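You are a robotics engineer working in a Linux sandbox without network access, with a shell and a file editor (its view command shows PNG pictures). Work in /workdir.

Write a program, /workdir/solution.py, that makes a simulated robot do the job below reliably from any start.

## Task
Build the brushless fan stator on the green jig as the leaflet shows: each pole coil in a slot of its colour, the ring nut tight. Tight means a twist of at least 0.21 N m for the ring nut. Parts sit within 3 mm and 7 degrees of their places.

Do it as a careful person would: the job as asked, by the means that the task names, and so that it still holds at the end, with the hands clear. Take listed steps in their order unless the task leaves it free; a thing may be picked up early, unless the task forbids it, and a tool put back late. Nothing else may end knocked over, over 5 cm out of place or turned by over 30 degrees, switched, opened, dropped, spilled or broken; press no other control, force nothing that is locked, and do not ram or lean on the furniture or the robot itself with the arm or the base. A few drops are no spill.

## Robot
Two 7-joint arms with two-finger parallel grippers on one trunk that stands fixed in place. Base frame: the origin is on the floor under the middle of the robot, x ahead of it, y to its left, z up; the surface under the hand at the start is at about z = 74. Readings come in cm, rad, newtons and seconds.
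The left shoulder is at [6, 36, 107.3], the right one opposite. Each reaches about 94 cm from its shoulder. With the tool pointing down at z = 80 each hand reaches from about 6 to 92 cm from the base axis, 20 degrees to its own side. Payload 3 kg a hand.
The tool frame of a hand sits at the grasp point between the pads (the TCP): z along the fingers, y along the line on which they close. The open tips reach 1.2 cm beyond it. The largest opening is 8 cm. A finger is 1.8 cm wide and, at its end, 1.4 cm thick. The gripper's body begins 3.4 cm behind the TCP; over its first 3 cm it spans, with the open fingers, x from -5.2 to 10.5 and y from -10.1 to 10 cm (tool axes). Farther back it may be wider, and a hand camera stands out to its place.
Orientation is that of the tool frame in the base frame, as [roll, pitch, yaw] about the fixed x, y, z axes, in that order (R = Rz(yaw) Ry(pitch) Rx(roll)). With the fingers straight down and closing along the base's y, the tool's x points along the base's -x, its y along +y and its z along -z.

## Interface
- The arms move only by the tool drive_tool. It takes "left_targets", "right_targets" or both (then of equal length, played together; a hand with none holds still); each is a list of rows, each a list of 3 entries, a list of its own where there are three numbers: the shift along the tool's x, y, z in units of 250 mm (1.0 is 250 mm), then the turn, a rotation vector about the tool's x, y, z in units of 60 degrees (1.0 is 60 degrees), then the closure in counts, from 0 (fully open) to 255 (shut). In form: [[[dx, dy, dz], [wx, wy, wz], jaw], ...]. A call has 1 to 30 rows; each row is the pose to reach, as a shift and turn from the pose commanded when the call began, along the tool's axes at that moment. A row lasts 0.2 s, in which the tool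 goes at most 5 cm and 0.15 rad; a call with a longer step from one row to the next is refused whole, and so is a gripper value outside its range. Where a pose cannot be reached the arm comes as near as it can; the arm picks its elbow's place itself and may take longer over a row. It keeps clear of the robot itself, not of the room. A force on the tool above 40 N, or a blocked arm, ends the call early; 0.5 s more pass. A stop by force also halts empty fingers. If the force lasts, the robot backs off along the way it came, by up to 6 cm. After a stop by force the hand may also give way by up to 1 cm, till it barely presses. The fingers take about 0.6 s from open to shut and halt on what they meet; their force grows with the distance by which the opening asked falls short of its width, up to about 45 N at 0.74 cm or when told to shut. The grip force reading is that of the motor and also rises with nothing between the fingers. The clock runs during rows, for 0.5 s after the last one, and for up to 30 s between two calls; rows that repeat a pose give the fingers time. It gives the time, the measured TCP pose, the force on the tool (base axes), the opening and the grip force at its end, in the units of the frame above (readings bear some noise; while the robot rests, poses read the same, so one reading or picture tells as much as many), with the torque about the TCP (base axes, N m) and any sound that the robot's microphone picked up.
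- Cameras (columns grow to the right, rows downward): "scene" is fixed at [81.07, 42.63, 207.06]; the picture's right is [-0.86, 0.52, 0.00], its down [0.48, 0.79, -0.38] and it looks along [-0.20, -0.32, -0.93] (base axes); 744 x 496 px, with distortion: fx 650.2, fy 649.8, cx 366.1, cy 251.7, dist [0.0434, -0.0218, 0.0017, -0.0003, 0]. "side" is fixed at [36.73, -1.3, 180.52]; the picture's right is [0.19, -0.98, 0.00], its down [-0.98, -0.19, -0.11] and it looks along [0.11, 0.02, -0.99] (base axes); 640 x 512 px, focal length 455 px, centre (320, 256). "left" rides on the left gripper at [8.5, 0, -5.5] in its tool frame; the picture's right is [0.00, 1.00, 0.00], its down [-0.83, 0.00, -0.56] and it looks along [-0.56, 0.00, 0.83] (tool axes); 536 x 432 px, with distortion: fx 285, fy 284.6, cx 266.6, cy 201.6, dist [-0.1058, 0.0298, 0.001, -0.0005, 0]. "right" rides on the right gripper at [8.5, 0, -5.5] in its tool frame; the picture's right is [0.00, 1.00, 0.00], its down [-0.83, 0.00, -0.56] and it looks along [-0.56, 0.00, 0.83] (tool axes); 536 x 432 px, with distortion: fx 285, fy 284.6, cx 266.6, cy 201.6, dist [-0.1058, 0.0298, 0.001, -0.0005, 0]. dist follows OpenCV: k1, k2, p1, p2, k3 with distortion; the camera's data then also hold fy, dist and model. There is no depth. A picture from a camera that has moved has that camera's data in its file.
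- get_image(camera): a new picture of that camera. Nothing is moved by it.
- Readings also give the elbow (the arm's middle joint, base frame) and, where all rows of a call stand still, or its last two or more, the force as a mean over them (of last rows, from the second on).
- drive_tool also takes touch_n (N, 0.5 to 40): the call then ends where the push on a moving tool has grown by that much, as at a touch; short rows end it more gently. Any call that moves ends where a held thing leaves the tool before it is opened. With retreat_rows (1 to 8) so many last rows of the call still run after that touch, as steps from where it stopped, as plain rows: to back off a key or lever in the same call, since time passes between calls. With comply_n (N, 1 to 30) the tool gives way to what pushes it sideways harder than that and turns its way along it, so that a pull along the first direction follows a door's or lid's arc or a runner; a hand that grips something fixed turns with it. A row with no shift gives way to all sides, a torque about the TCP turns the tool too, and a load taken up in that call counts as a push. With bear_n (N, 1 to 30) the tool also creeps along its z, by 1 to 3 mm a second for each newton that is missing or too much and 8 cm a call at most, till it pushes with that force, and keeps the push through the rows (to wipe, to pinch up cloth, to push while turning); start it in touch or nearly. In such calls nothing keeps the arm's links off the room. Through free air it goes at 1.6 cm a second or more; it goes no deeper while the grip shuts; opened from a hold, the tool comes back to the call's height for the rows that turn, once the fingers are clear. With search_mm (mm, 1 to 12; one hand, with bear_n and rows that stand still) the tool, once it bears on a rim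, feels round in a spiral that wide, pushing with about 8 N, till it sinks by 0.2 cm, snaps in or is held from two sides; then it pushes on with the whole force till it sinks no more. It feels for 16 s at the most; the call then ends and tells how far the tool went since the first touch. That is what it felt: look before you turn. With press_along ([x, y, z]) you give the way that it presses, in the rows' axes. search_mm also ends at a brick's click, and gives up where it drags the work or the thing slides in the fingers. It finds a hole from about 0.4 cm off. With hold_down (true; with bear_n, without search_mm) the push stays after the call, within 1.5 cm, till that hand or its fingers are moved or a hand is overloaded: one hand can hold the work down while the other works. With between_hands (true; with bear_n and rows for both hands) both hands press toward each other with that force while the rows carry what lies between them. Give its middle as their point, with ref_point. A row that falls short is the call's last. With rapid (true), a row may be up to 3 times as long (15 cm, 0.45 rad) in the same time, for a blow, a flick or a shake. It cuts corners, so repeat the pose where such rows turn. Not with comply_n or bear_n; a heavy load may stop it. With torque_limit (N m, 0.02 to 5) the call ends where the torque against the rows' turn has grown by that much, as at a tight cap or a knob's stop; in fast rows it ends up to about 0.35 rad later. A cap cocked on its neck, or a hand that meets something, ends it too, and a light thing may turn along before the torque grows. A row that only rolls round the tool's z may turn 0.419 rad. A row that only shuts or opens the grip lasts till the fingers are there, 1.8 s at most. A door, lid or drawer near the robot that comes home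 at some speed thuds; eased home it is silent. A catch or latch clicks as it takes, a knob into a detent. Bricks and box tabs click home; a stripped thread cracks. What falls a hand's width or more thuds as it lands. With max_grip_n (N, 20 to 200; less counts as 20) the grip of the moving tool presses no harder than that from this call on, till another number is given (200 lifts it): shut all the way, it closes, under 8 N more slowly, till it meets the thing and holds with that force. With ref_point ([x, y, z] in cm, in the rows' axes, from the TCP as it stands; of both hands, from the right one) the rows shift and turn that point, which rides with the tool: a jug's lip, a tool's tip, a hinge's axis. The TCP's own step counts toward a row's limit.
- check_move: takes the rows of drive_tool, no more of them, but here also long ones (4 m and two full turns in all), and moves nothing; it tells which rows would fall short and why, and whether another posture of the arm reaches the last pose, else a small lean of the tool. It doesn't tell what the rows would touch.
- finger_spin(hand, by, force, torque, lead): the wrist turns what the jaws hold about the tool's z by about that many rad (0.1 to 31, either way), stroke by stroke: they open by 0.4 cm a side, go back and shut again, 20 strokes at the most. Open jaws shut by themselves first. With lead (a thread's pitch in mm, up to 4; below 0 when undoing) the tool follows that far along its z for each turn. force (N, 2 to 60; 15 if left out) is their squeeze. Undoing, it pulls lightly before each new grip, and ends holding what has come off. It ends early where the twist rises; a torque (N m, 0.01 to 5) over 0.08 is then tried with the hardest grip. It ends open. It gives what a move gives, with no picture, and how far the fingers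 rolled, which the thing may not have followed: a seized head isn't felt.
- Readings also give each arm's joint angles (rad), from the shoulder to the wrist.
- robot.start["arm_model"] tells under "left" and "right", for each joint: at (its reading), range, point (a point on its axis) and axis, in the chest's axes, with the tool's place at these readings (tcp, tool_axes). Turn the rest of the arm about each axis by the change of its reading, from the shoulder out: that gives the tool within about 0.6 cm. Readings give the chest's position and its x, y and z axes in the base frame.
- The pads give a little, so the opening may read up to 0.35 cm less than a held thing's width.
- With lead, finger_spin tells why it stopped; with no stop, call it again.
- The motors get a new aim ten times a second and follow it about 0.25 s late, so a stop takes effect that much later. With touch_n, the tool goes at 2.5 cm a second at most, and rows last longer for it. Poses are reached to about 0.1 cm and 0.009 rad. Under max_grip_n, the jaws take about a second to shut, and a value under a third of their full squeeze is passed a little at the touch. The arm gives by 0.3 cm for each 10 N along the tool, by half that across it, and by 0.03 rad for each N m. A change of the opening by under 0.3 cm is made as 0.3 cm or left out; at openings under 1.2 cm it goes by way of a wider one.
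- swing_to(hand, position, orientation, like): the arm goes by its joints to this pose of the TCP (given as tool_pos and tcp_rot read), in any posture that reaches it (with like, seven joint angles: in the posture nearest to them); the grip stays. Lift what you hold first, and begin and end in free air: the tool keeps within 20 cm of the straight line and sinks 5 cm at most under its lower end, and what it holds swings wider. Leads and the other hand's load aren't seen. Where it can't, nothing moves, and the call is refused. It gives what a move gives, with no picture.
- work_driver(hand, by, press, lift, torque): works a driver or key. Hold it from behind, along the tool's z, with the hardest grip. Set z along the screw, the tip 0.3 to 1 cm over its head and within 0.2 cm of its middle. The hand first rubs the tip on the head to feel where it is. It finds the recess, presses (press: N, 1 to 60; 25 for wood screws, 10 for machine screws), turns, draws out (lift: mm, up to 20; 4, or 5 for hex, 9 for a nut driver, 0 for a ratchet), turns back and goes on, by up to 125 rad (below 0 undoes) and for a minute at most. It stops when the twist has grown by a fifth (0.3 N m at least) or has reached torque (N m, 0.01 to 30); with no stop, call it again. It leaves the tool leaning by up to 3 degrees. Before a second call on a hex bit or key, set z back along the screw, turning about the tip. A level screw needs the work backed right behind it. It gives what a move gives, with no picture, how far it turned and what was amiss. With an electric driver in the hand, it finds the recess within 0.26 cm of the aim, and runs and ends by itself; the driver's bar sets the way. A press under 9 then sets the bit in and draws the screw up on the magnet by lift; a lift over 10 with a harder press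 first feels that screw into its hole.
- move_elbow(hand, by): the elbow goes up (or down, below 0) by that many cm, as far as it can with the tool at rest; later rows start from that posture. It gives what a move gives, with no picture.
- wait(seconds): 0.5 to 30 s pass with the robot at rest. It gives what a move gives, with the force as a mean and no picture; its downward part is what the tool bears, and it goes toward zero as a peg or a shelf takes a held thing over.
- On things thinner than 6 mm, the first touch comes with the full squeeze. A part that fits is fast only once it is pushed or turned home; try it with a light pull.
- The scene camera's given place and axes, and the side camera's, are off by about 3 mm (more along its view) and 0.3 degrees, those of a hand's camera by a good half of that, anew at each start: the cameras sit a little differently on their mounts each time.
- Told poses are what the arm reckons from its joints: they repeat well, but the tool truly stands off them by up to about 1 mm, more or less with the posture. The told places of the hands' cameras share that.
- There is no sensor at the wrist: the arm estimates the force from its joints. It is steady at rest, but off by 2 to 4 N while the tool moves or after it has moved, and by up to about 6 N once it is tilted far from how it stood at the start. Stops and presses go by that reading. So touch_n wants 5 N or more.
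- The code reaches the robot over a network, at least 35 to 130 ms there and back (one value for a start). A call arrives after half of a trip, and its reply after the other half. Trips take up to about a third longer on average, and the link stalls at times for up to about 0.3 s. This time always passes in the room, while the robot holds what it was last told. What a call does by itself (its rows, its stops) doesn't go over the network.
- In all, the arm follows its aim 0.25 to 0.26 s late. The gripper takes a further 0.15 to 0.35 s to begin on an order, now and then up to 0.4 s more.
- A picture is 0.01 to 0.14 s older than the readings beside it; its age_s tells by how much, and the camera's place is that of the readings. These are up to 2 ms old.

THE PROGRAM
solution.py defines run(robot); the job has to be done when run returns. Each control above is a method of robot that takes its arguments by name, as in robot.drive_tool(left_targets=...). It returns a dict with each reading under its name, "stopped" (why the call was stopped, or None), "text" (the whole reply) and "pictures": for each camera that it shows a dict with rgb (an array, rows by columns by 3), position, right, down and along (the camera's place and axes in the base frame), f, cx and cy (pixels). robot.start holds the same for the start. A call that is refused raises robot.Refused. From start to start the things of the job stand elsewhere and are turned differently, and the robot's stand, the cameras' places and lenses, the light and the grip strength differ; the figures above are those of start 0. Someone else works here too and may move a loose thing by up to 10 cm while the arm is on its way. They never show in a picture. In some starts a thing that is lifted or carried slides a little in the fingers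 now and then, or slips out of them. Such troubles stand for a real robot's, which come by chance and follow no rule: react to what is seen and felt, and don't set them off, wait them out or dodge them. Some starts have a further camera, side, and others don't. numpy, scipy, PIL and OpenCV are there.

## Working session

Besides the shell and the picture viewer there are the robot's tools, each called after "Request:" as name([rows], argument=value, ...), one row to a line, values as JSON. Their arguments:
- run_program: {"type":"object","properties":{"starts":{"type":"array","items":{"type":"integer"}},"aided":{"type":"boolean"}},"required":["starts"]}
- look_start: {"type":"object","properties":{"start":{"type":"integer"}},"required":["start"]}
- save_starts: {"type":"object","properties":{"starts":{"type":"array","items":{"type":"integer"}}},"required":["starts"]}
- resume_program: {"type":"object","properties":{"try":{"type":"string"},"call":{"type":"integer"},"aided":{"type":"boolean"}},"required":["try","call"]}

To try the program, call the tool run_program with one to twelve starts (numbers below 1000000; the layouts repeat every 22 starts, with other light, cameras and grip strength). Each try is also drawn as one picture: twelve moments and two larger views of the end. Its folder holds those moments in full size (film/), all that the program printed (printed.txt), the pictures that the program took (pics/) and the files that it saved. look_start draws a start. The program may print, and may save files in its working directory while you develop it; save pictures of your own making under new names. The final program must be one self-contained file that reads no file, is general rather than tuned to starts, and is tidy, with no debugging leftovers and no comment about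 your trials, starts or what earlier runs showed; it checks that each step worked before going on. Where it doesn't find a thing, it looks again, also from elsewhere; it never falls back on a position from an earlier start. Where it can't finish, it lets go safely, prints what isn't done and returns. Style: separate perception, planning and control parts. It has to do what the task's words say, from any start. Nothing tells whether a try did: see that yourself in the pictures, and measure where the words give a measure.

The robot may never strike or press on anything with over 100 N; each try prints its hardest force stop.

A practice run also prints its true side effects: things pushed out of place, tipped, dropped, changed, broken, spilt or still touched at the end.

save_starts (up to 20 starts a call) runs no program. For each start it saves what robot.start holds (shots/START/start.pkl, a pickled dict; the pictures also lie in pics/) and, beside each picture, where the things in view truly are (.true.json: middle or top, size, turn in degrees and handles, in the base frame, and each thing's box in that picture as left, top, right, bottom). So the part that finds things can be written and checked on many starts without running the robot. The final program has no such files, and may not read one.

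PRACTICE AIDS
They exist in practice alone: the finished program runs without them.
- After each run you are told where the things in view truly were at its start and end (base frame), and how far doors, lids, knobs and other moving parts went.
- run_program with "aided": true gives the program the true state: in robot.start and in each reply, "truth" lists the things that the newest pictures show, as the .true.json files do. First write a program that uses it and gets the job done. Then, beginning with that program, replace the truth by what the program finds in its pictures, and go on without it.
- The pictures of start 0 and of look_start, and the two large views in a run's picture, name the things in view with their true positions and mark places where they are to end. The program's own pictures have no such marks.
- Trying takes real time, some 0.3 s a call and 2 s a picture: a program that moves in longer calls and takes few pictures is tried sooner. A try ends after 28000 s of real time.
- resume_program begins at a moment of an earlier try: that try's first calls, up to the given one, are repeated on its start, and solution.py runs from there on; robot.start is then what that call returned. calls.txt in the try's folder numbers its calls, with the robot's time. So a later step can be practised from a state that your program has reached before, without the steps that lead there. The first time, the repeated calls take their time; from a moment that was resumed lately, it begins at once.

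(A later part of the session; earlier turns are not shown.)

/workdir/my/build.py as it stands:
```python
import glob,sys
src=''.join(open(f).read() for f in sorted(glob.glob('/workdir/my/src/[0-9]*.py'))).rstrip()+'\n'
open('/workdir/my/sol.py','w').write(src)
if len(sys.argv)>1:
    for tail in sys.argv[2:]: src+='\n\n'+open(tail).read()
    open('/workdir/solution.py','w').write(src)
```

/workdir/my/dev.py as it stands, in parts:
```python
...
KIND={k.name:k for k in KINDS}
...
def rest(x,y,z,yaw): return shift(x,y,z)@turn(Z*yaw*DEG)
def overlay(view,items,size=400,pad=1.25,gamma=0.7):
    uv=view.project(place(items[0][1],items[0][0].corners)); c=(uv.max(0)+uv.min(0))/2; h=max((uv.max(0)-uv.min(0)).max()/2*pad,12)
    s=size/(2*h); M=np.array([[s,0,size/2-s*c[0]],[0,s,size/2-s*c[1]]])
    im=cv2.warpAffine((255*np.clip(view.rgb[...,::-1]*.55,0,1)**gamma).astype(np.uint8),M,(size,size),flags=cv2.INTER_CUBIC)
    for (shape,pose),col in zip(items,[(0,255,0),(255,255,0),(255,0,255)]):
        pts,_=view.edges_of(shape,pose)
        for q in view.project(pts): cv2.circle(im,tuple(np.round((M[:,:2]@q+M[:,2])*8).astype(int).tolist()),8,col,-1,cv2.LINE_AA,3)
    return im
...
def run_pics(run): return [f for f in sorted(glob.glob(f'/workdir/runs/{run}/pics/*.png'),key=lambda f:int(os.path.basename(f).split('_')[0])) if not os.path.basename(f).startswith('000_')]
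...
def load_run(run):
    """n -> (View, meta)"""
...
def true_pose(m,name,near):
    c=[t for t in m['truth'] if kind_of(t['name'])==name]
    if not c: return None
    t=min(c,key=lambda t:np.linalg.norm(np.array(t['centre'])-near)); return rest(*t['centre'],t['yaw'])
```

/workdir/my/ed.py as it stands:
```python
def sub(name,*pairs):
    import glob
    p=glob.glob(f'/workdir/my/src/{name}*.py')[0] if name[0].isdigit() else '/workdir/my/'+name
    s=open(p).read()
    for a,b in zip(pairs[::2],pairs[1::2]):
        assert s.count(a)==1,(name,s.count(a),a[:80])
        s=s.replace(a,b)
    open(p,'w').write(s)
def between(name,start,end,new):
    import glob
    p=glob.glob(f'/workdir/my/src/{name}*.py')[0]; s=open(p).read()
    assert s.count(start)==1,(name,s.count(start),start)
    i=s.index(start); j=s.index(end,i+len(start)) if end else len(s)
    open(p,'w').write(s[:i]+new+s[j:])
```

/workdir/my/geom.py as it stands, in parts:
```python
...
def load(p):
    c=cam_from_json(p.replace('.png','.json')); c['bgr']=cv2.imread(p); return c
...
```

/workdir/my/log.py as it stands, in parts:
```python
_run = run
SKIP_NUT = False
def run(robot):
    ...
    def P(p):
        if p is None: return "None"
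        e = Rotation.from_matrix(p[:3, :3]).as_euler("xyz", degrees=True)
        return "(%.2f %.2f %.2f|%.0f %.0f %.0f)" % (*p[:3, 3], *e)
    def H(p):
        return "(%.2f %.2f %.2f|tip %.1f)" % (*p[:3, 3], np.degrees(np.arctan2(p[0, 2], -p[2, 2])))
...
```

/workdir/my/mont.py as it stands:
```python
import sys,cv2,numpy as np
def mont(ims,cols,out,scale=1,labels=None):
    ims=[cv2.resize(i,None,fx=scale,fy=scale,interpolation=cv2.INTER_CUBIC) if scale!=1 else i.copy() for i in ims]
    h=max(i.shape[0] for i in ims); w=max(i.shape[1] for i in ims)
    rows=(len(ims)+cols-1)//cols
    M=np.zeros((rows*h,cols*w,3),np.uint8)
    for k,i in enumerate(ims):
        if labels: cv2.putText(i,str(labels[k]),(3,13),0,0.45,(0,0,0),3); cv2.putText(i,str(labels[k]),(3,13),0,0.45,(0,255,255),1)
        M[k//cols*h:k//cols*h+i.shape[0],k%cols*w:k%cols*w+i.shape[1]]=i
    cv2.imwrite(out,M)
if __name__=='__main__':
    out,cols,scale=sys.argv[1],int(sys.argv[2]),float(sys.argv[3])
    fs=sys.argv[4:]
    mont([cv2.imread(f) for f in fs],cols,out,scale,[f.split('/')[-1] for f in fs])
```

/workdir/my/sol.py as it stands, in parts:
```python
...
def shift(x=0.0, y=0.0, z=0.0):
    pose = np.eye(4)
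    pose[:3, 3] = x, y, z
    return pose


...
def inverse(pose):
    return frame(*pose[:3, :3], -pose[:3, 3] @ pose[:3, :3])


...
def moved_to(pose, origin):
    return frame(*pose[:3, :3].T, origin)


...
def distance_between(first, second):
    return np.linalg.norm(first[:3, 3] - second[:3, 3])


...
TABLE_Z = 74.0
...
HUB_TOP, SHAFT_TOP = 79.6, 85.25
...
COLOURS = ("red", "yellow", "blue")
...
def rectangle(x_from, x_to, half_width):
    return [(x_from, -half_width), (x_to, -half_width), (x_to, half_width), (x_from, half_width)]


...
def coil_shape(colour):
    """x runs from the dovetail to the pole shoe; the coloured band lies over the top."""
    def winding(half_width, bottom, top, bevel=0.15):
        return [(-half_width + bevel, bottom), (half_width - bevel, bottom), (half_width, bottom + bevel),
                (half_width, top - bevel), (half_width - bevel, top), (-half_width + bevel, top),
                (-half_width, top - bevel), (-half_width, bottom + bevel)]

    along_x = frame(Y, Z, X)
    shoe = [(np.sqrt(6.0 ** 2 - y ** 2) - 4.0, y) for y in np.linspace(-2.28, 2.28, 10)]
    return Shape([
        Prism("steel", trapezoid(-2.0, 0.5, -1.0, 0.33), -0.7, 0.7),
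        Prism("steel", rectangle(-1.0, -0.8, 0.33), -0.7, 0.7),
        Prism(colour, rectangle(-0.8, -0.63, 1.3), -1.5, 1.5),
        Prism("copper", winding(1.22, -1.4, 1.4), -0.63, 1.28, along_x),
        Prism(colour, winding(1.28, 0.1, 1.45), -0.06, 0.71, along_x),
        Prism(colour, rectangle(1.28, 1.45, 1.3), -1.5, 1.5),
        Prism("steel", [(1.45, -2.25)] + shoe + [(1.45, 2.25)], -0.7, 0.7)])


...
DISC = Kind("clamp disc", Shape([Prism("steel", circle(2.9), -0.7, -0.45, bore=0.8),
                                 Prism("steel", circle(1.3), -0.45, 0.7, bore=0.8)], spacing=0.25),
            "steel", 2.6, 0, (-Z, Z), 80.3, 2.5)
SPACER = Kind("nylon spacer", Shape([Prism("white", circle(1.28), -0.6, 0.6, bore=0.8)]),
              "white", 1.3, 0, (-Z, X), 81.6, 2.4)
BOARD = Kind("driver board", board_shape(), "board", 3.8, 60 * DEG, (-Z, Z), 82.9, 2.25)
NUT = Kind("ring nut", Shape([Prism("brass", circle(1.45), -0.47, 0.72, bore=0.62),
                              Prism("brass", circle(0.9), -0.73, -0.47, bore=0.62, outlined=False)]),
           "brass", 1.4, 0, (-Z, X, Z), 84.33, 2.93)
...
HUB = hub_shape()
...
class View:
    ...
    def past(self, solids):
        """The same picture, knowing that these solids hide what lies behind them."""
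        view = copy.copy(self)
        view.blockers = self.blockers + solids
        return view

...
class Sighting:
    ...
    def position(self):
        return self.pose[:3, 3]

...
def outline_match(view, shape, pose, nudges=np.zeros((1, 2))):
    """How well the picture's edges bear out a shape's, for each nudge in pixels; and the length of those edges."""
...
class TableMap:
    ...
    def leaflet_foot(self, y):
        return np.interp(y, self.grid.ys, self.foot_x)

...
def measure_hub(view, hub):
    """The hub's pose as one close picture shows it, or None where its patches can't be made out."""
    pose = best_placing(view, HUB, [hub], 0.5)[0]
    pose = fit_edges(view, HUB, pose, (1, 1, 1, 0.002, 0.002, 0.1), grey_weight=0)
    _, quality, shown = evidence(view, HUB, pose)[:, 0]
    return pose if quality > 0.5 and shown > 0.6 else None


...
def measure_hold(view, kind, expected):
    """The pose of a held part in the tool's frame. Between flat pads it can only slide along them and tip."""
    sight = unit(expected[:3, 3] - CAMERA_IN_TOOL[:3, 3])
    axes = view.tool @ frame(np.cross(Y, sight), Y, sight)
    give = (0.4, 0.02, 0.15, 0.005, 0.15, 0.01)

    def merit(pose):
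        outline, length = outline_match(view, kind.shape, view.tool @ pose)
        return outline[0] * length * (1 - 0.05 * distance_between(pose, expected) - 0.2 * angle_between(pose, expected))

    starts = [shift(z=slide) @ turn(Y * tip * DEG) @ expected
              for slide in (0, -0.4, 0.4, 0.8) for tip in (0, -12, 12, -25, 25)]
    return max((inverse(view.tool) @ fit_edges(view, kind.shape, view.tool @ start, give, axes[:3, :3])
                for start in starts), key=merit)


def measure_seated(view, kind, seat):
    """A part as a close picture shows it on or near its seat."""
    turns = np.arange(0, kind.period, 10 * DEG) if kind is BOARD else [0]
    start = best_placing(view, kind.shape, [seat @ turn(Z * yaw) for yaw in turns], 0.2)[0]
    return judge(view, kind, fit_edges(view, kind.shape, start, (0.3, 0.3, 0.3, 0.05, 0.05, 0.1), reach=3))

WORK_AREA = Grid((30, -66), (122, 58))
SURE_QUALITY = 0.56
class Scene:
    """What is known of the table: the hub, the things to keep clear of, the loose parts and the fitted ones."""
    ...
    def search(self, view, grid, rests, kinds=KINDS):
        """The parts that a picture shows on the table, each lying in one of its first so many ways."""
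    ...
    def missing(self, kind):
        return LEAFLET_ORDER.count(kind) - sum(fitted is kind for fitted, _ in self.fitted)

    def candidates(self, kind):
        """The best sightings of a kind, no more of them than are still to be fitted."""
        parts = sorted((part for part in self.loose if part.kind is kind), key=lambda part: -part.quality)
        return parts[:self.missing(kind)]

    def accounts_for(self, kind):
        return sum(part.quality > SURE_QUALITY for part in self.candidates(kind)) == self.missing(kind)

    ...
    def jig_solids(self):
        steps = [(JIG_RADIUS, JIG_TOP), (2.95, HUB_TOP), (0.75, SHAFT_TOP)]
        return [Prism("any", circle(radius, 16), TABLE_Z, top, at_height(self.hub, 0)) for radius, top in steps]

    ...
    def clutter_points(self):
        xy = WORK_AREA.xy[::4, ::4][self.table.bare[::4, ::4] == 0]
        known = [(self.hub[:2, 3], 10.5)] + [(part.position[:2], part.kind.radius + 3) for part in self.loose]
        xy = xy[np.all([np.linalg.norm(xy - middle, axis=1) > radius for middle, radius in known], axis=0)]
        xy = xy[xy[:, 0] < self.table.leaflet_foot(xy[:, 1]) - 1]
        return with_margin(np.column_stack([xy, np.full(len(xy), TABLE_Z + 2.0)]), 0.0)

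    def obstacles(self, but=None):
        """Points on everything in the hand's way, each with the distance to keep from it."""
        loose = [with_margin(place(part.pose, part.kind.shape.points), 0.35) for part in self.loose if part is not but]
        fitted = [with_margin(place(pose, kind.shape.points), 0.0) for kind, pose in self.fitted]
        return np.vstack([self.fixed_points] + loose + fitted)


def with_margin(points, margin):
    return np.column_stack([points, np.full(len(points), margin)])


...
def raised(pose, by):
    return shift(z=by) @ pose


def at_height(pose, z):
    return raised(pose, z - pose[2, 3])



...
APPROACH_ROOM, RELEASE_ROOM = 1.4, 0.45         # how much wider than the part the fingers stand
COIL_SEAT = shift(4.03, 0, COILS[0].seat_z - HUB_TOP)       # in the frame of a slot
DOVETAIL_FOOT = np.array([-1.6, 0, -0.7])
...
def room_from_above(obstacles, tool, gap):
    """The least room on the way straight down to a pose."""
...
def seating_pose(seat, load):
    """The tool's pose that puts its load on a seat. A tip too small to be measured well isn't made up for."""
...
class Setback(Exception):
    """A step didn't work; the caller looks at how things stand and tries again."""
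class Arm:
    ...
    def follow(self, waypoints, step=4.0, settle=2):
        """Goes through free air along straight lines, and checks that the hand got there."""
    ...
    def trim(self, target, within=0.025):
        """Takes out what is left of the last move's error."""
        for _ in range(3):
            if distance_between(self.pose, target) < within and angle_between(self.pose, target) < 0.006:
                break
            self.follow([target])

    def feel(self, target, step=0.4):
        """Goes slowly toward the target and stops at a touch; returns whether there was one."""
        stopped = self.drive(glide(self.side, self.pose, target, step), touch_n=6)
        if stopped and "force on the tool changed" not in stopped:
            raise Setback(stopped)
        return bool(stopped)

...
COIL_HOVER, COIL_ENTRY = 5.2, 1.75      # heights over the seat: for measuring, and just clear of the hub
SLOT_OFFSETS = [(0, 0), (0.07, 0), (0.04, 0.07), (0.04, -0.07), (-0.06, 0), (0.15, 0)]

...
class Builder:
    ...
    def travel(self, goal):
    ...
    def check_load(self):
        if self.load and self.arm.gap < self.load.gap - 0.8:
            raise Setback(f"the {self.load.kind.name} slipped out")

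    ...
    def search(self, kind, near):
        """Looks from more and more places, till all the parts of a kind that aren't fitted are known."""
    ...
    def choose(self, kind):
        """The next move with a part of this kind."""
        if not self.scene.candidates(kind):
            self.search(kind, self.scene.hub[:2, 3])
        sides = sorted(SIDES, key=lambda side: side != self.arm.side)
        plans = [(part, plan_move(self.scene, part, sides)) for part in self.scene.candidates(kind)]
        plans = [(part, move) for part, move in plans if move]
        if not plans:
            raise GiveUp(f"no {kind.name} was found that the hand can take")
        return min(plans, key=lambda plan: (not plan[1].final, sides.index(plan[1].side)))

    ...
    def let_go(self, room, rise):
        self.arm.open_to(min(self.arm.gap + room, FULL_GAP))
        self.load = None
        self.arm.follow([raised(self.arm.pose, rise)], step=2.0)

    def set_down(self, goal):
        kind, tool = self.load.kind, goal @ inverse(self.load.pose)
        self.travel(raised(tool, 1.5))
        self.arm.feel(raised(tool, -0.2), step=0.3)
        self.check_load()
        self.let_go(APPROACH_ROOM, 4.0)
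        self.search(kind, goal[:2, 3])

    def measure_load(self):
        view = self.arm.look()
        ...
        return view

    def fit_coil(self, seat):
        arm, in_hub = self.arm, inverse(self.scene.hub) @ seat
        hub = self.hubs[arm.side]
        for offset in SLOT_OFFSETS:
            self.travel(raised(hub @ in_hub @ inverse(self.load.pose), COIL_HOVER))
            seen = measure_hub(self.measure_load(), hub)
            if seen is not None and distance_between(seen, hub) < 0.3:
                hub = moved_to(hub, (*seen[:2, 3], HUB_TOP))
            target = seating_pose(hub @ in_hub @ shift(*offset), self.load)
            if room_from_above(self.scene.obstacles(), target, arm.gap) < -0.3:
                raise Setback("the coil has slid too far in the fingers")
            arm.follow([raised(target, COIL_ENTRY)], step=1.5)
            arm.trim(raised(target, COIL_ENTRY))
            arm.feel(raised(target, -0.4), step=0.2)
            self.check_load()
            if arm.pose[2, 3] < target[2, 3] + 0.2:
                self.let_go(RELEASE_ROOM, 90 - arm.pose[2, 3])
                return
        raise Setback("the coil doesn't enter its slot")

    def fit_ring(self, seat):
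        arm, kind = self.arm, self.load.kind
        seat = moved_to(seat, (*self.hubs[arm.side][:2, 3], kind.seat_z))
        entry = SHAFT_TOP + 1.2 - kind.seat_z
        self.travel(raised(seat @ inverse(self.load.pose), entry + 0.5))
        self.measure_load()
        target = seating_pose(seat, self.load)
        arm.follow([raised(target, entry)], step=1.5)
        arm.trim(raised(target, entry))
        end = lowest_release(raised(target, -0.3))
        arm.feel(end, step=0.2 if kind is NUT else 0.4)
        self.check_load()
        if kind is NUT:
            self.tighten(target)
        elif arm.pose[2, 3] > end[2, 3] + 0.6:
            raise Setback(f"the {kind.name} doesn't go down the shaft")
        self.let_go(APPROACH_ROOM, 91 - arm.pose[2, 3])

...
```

```bash
cd /workdir/my && grep -E "hold pic|  hub|feel True|DONE" ../runs/010_start2/log.txt | sed -n '1,30p' | cut -c1-150; grep -A6 "CHOOSE ring nut" ../runs/010_start1/log.txt | cut -c1-150; head -1 ../runs/010_start2/log.txt | cut -c1-200
```

```text
81 c31  hold pic12 (0.45 -0.01 0.91|tip 0.6) q0.74 (65.73 -12.87 84.18|-0 -0 90) TRUE [65.7, -12.9, 84.1] y90.0 t0 cpu 0
81 c31  hub [ 0.01  0.01 -0.03]
89 c36  feel True [0.06 0.05 0.45] z79.87 F [-0.1  1.3  1.3]
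93 c39  DONE pic13 red coil q0.79 [0.01 0.14 0.06] 0deg TRUE [65.7, -12.8, 78.9] y90.0 t0
108 c47  hold pic15 (0.36 -0.00 0.93|tip 1.3) q0.73 (65.66 -20.78 84.05|-0 -1 -90) TRUE [65.7, -20.9, 84.0] y-90.0 t0 cpu 0
108 c47  hub [ 0.01  0.   -0.03]
115 c51  feel True [-0.02 -0.01  0.42] z79.88 F [0.9 0.3 0.9]
119 c54  DONE pic16 red coil q0.77 [-0.05  0.14  0.11] 0deg TRUE [65.6, -21.0, 78.9] y-90.0 t0
138 c63  hold pic18 (0.44 -0.00 0.82|tip -0.1) q0.76 (62.38 -14.87 84.23|0 0 149) TRUE [62.2, -14.9, 84.1] y150.0 t0 cpu 0
138 c63  hub [-0.03  0.04 -0.02]
146 c68  feel True [ 0.01 -0.05  0.51] z79.82 F [ 0.4 -0.9  2. ]
150 c71  DONE pic19 yellow coil q0.77 [-0.14  0.08 -0.  ] 0deg TRUE [62.0, -14.8, 78.9] y150.0 t0
212 c96  hold pic23 (0.36 -0.00 0.87|tip 0.4) q0.78 (69.10 -18.83 84.10|-0 -0 -30) TRUE [69.1, -18.9, 84.0] y-31.0 t0 cpu 0
212 c96  hub [ 0.02  0.03 -0.02]
220 c101  feel True [0.01 0.01 0.46] z79.84 F [ 1.  -1.4  1.8]
223 c104  DONE pic24 yellow coil q0.76 [-0.04  0.14  0.06] 1deg TRUE [69.2, -18.9, 78.9] y-30.0 t0
240 c112  hold pic26 (0.45 0.00 0.85|tip -0.6) q0.76 (69.06 -14.92 84.14|0 1 30) TRUE [69.2, -14.9, 84.0] y30.0 t1 cpu 0
240 c112  hub [ 0.02  0.05 -0.01]
248 c117  feel True [ 0.06 -0.05  1.38] z80.71 F [ 1.4  0.3 -0.5]
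249 c119  hold pic27 (0.46 -0.00 0.84|tip 0.2) q0.77 (69.10 -14.80 84.17|0 -1 29) TRUE [69.3, -14.8, 84.1] y30.0 t1 cpu 0
249 c119  hub [-0.01  0.01 -0.04]
257 c124  feel True [-0.01 -0.08  1.26] z80.61 F [-0.3 -2.4 -1.4]
259 c126  hold pic28 (0.46 -0.00 0.84|tip 0.2) q0.75 (69.12 -14.70 84.07|0 -0 30) TRUE [69.3, -14.7, 83.9] y30.0 t0 cpu 0
259 c126  hub [ 0.01  0.   -0.02]
266 c131  feel True [-0.02 -0.14  1.84] z81.19 F [ 0.3 -2.5 -1.2]
268 c133  hold pic29 (0.47 -0.00 0.83|tip 0.3) q0.77 (69.14 -14.56 84.19|0 -0 30) TRUE [69.3, -14.5, 84.0] y30.0 t0 cpu 0
268 c133  hub [-0.01 -0.   -0.02]
276 c138  feel True [-0.01 -0.02  0.55] z79.89 F [-1.7  1.5  1.6]
279 c141  DONE pic30 blue coil q0.73 [ 0.2   0.16 -0.14] 1deg TRUE [69.4, -14.9, 78.9] y30.0 t0
307 c150  hold pic32 (0.44 -0.00 0.91|tip -0.2) q0.74 (62.20 -19.05 84.11|-0 0 -150) TRUE [62.2, -19.0, 84.1] y-150.0 t0 cpu 0
385 c193 CHOOSE ring nut (62.57 -12.79 74.73|0 -0 -0) right final pick (62.57 -12.79 75.73|180 0 180) w2.9 goal (70.65 -7.02 84.33|0 0 60) cpu 0
390 c196  revise pic42 ['(62.64 -12.56 74.73|-0 -0 -1) q0.73 TRUE [62.7, -12.5, 74.7] y75.0 t0'] cpu 0
395 c198  feel True [0.06 0.01 0.13] z75.86 F [ 0.8 -1.7  1.7]
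397 c199  grasp gap 2.84 (-0.00 0.00 1.13|tip 0.0)
401 c201  hold pic43 (-0.20 0.02 1.18|tip 0.2) q0.61 (70.71 -6.86 86.89|-0 0 60) TRUE [70.7, -6.9, 87.0] y135.0 t0 cpu 0
409 c206  feel True [0.03 0.1  1.29] z86.50 F [ 2.  -0.2  1.8]
472 c207  spin (70.66 -6.99 86.00|179 0 79) t: 472.2 right_torque: [-0.23, -0.18, 0.04] fingers rolled: 18.5 strokes: 7
66 c23 bearings {'left': '(65.60 -17.04 79.60|0 0 90)', 'right': '(65.68 -16.92 79.60|0 0 90)'} [[0.05, 0.18, -0.13], [-0.1, -0.03, -0.12]] driver board 0.87 [ 75. -37.]|red coil 0.79 [47.  5.]|blue c
```

```bash
cd /workdir/my && cat > t10.py <<'E'
from dev import *
R=[]
for run in sorted(os.path.basename(p) for a in sys.argv[1:] for p in glob.glob(f'/workdir/runs/{a}*')):
    V,M=load_run(run); rows=[]
    hubs=[t['centre'] for m in M.values() for t in m['truth'] if t['name']=='stator hub']; hub=rest(*hubs[0][:2],79.6,90)
    for n,m in M.items():
        if m['by'][:2]!=['measure_load','fit_coil']: continue
        v=V[n]; k=KIND[m['load'][0]]; e=np.array(m['load'][1]); e[1,3]=0; h=measure_hold(v,k,e); P=v.tool@h; T=true_pose(m,k.name,P[:3,3]); H=measure_hub(v,hub)
        ax=P[:3,:3]; rows.append(np.r_[(T[:3,3]-P[:3,3])@ax,(hub[:3,3]-H[:3,3])@ax,(T[:3,3]-(v.tool@e)[:3,3])@ax])
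    rows=np.array(rows); print(run,rows.mean(0).round(2),(rows[:,:2]-rows[:,3:5]).round(2).T.tolist()); R+=list(rows)
R=np.array(R); print(R.mean(0),R.std(0)); D=R[:,:2]-R[:,3:5]; print('rel',D.mean(0),D.std(0)); D=R[:,6:8]-R[:,3:5]; print('rel with pick pose',D.mean(0),D.std(0))
E
python3 t10.py 009 010
```

```text
009_start0 [ 0.11 -0.04 -0.08 -0.03 -0.02  0.04  0.03 -0.02 -0.05] [[0.05, 0.16, 0.17, 0.18, 0.19, 0.09], [-0.02, -0.03, -0.0, -0.0, -0.03, -0.03]]
010_start1 [ 0.1  -0.01 -0.04 -0.04 -0.02  0.07  0.06  0.01  0.  ] [[0.06, 0.15, 0.18, 0.12, 0.08, 0.21], [0.02, 0.0, -0.05, -0.01, -0.01, 0.09]]
010_start2 [ 0.1  -0.02 -0.1  -0.05 -0.05  0.03  0.03 -0.02 -0.07] [[0.05, 0.04, 0.24, -0.01, 0.2, 0.24, 0.23, 0.23, 0.09], [0.03, 0.04, 0.04, 0.03, 0.05, 0.02, 0.03, 0.1, -0.06]]
010_start3 [ 0.07  0.03 -0.06 -0.05  0.01  0.06  0.    0.03 -0.03] [[0.13, 0.11, 0.14, 0.02, 0.18, 0.17], [0.03, -0.01, -0.0, 0.0, 0.06, 0.0]]
[ 0.094 -0.011 -0.076 -0.042 -0.022  0.048  0.03  -0.003 -0.041] [0.072 0.058 0.048 0.059 0.063 0.027 0.085 0.056 0.05 ]
rel [0.137 0.012] [0.07  0.037]
rel with pick pose [0.072 0.02 ] [0.075 0.033]
```

```bash
cd /workdir/my && cat >> t10.py <<'E'
print(np.array([R[np.array(C)==c].mean(0) for c in COLOURS]).round(2)); print(np.array([R[np.array(C)==c].std(0) for c in COLOURS]).round(2))
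E
sed -i 's/^R=\[\]/R=[];C=[]/; s/        ax=P\[:3,:3\];/        C.append(k.signature); ax=P[:3,:3];/; s/print(run,rows.mean(0).*tolist()); R/R/' t10.py; python3 t10.py 009 010; python3 - <<'E'
from dev import *
V,M=load_run('010_start2'); ims=[]
for n in (15,18,26):
    m=M[n]; v=V[n]; k=KIND[m['load'][0]]; e=np.array(m['load'][1]); h=measure_hold(v,k,e); H=measure_hub(v,rest(65.7,-17,79.6,90))
    ims+=[overlay(v,[(HUB,H)],size=400,pad=1.0),overlay(v,[(k.shape,v.tool@h)],size=400,pad=1.1)]
mont(ims[::2]+ims[1::2],3,'a.png')
E
```

```text
[ 0.094 -0.011 -0.076 -0.042 -0.022  0.048  0.03  -0.003 -0.041] [0.072 0.058 0.048 0.059 0.063 0.027 0.085 0.056 0.05 ]
rel [0.137 0.012] [0.07  0.037]
rel with pick pose [0.072 0.02 ] [0.075 0.033]
[[ 0.06  0.   -0.07 -0.03 -0.01  0.04  0.    0.01 -0.05]
 [ 0.09 -0.01 -0.07 -0.04 -0.01  0.05  0.03  0.   -0.02]
 [ 0.12 -0.02 -0.09 -0.05 -0.04  0.05  0.05 -0.02 -0.05]]
[[0.06 0.03 0.03 0.06 0.02 0.02 0.08 0.03 0.01]
 [0.08 0.08 0.04 0.05 0.07 0.03 0.06 0.07 0.04]
 [0.07 0.05 0.06 0.06 0.07 0.03 0.1  0.06 0.06]]
```

View /workdir/my/a.png

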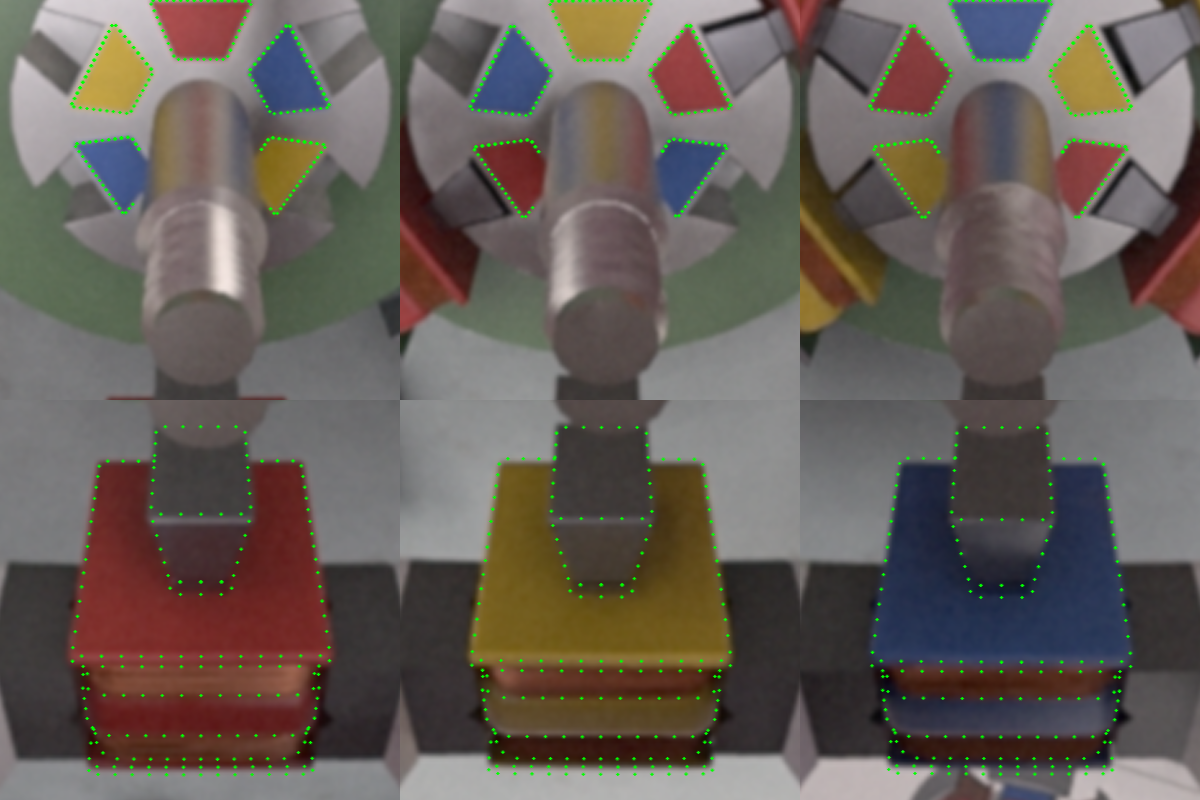

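```bash
cd /workdir/my && python3 - <<'E'
from ed import *
sub('20','rectangle(-0.8, -0.63, 1.3), -1.5, 1.5)','rectangle(-0.8, -0.63, 1.325), -1.49, 1.49)','rectangle(1.28, 1.45, 1.3), -1.5, 1.5)','rectangle(1.28, 1.45, 1.325), -1.49, 1.49)')
sub('35','give = (0.4, 0.02, 0.15,','give = (0.4, 0.02, 0.1,')
E
python3 build.py; python3 t10.py 009 010
```

```text
[ 0.023 -0.011 -0.031 -0.042 -0.022  0.048  0.03  -0.003 -0.041] [0.071 0.057 0.045 0.059 0.063 0.027 0.085 0.056 0.05 ]
rel [0.065 0.011] [0.059 0.037]
rel with pick pose [0.072 0.02 ] [0.075 0.033]
[[-0.    0.   -0.02 -0.04 -0.01  0.04  0.    0.01 -0.04]
 [ 0.03 -0.01 -0.03 -0.04 -0.01  0.05  0.03  0.   -0.02]
 [ 0.04 -0.02 -0.04 -0.05 -0.04  0.05  0.05 -0.02 -0.06]]
[[0.07 0.03 0.02 0.06 0.02 0.02 0.08 0.03 0.01]
 [0.05 0.08 0.05 0.05 0.07 0.03 0.06 0.07 0.04]
 [0.08 0.05 0.05 0.06 0.07 0.03 0.1  0.06 0.06]]
```

```bash
cd /workdir/my && cat > t11.py <<'E'
from dev import *
for run in sorted(os.path.basename(p) for a in sys.argv[1:] for p in glob.glob(f'/workdir/runs/{a}*')):
    V,M=load_run(run); hubs=[t['centre'] for m in M.values() for t in m['truth'] if t['name']=='stator hub']; hub=rest(*hubs[0][:2],79.6,90)
    sc=Scene.__new__(Scene); sc.hub=hub
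    ns=[n for n,m in M.items() if m['by'][0]=='confirm']; o=[]
    for i,k in ((6,DISC),(7,SPACER),(8,BOARD),(9,NUT)):
        for n in (ns[i],ns[i-1]):
            seat=at_height(hub,k.seat_z); v=V[n].past(sc.jig_solids()[2:]); s=measure_seated(v,k,seat)
            o.append('%s q%.2f o%.2f dz%.2f d%.2f'%(k.name[:3] if n==ns[i] else '  no',s.quality,outline_match(v,k.shape,s.pose)[0][0],s.position[2]-k.seat_z,np.linalg.norm(s.position[:2]-hub[:2,3])))
    print(run,' | '.join(o))
E
python3 t11.py 010; python3 - <<'E'
from dev import *
ims=[]
for run in ('010_start1','010_start2','010_start3'):
    V,M=load_run(run); ns=[n for n,m in M.items() if m['by'][0]=='confirm']
    for n in ns[6:9]:
        im=cv2.imread(run_pics(run)[n-1]); ims.append(im[110:330,150:390])
mont(ims,3,'a.png',1.5)
E
```

```text
010_start1 cla q0.77 o0.42 dz0.19 d0.05 |   no q0.48 o0.37 dz0.29 d0.04 | nyl q0.39 o0.31 dz0.06 d0.14 |   no q0.34 o0.27 dz-0.20 d0.36 | dri q0.79 o0.55 dz-0.04 d0.13 |   no q-0.12 o0.23 dz-0.17 d0.32 | rin q0.78 o0.60 dz-0.02 d0.06 |   no q-0.17 o0.17 dz0.15 d0.09
010_start2 cla q0.83 o0.44 dz0.15 d0.07 |   no q-0.06 o0.37 dz0.20 d0.08 | nyl q0.37 o0.30 dz0.05 d0.15 |   no q0.14 o0.05 dz-0.05 d0.05 | dri q0.78 o0.57 dz0.05 d0.09 |   no q-0.17 o0.20 dz0.10 d0.21 | rin q0.77 o0.61 dz0.00 d0.14 |   no q-0.23 o0.06 dz-0.02 d0.21
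010_start3 cla q0.86 o0.47 dz0.04 d0.18 |   no q0.49 o0.30 dz0.19 d0.18 | nyl q0.53 o0.50 dz0.09 d0.12 |   no q0.14 o0.02 dz0.00 d0.12 | dri q0.77 o0.59 dz0.01 d0.17 |   no q-0.16 o0.21 dz-0.08 d0.04 | rin q0.79 o0.62 dz-0.01 d0.17 |   no q-0.30 o0.00 dz0.00 d0.26
```

View /workdir/my/a.png

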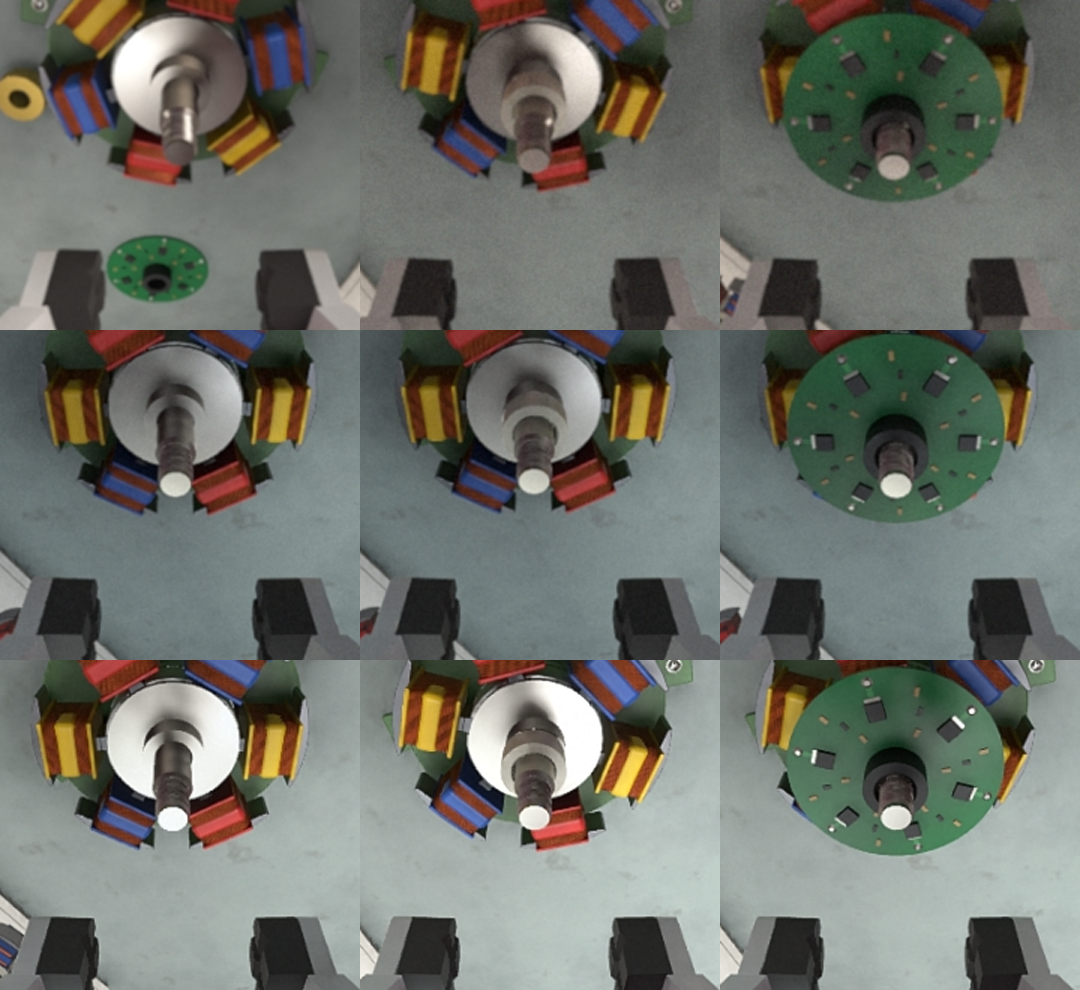

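```bash
cd /workdir/my && python3 - <<'E'
from ed import *
sub('60','shift(4.03, 0,','shift(4.02, 0,')
sub('40','''        xy = WORK_AREA.xy[::4, ::4][self.table.bare[::4, ::4] == 0]
        known = [(self.hub[:2, 3], 10.5)] + [(part.position[:2], part.kind.radius + 3) for part in self.loose]
        xy = xy[np.all([np.linalg.norm(xy - middle, axis=1) > radius for middle, radius in known], axis=0)]
        xy = xy[xy[:, 0] < self.table.leaflet_foot(xy[:, 1]) - 1]
        return with_margin(np.column_stack([xy, np.full(len(xy), TABLE_Z + 2.0)]), 0.0)
''','''        """Whatever else covers the table is taken to be a low heap."""
        xy = WORK_AREA.xy[::4, ::4]
        covered = (self.table.bare[::4, ::4] == 0) & (xy[..., 0] < self.table.leaflet_foot(xy[..., 1]) - 1)
        known = [(self.hub[:2, 3], 10.5)] + [(part.position[:2], part.kind.radius + 3) for part in self.loose]
        for middle, radius in known:
            covered &= np.linalg.norm(xy - middle, axis=-1) > radius
        height = np.minimum(0.5 + ndimage.distance_transform_edt(covered), 4.2)
        return with_margin(np.dstack([xy, TABLE_Z + height])[covered], 0.0)
''','''        parts = sorted((part for part in self.loose if part.kind is kind), key=lambda part: -part.quality)
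        return parts[:self.missing(kind)]
''','''        return sorted((part for part in self.loose if part.kind is kind), key=self.doubt)[:self.missing(kind)]

    def doubt(self, part):
        """Below zero for a sure sighting. Far from the jig lie the things of other jobs, which may look alike."""
        return SURE_QUALITY - part.quality + 0.01 * max(0, distance_between(part.pose, self.hub) - 35)
''','sum(part.quality > SURE_QUALITY for','sum(self.doubt(part) < 0 for')
between('80','    def fit_coil','    def fit_ring','''    def slide_home(self, target):
        """Lowers a coil, going on from wherever the slot has pushed the hand. Returns whether it is seated."""
        arm, aim = self.arm, raised(target, -0.4)
        for _ in range(5):
            before = arm.pose[2, 3]
            arm.feel(aim, step=0.2)
            self.check_load()
            if arm.pose[2, 3] < target[2, 3] + 0.2 or arm.pose[2, 3] > before - 0.08:
                break
            aim = moved_to(aim, (*arm.pose[:2, 3], aim[2, 3]))
        return arm.pose[2, 3] < target[2, 3] + 0.2

    def fit_coil(self, seat):
        arm, in_hub = self.arm, inverse(self.scene.hub) @ seat
        hub = self.hubs[arm.side]
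        for offset in SLOT_OFFSETS:
            self.travel(raised(hub @ in_hub @ inverse(self.load.pose), COIL_HOVER))
            seen = measure_hub(self.measure_load(), hub)
            if seen is not None and distance_between(seen, hub) < 0.3:
                hub = moved_to(hub, (*seen[:2, 3], HUB_TOP))
            target = seating_pose(hub @ in_hub @ shift(*offset), self.load)
            if room_from_above(self.scene.obstacles(), target, arm.gap) < -0.3:
                raise Setback("the coil has slid too far in the fingers")
            arm.follow([raised(target, COIL_ENTRY)], step=1.5)
            arm.trim(raised(target, COIL_ENTRY))
            if self.slide_home(target):
                self.let_go(RELEASE_ROOM, 90 - arm.pose[2, 3])
                return
            arm.follow([at_height(arm.pose, target[2, 3] + COIL_ENTRY + 0.5)], step=0.5)
        raise Setback("the coil doesn't enter its slot")

''')
sub('80','[(0, 0), (0.07, 0), (0.04, 0.07), (0.04, -0.07), (-0.06, 0), (0.15, 0)]','[(0, 0), (0.08, 0), (0, 0.08), (0, -0.08), (-0.08, 0), (0.16, 0)]',
'''        self.let_go(APPROACH_ROOM, 4.0)
        self.search(kind, goal[:2, 3])
''','''        self.let_go(APPROACH_ROOM, 4.0)
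        self.scene.loose.append(Sighting(kind, goal, self.arm.pose[:3, 3], 0.0, SURE_QUALITY + 0.1, 1.0))
''','''        if not self.scene.candidates(kind):
            self.search(kind, self.scene.hub[:2, 3])
''','''        if not any(self.scene.doubt(part) < 0 for part in self.scene.candidates(kind)):
            doubtful = self.scene.candidates(kind)
            self.search(kind, doubtful[0].position[:2] if doubtful else self.scene.hub[:2, 3])
''')
sub('log.py','SKIP_NUT = False','SKIP_NUT = True')
E
python3 build.py run log.py
```

```text
(no output)
```

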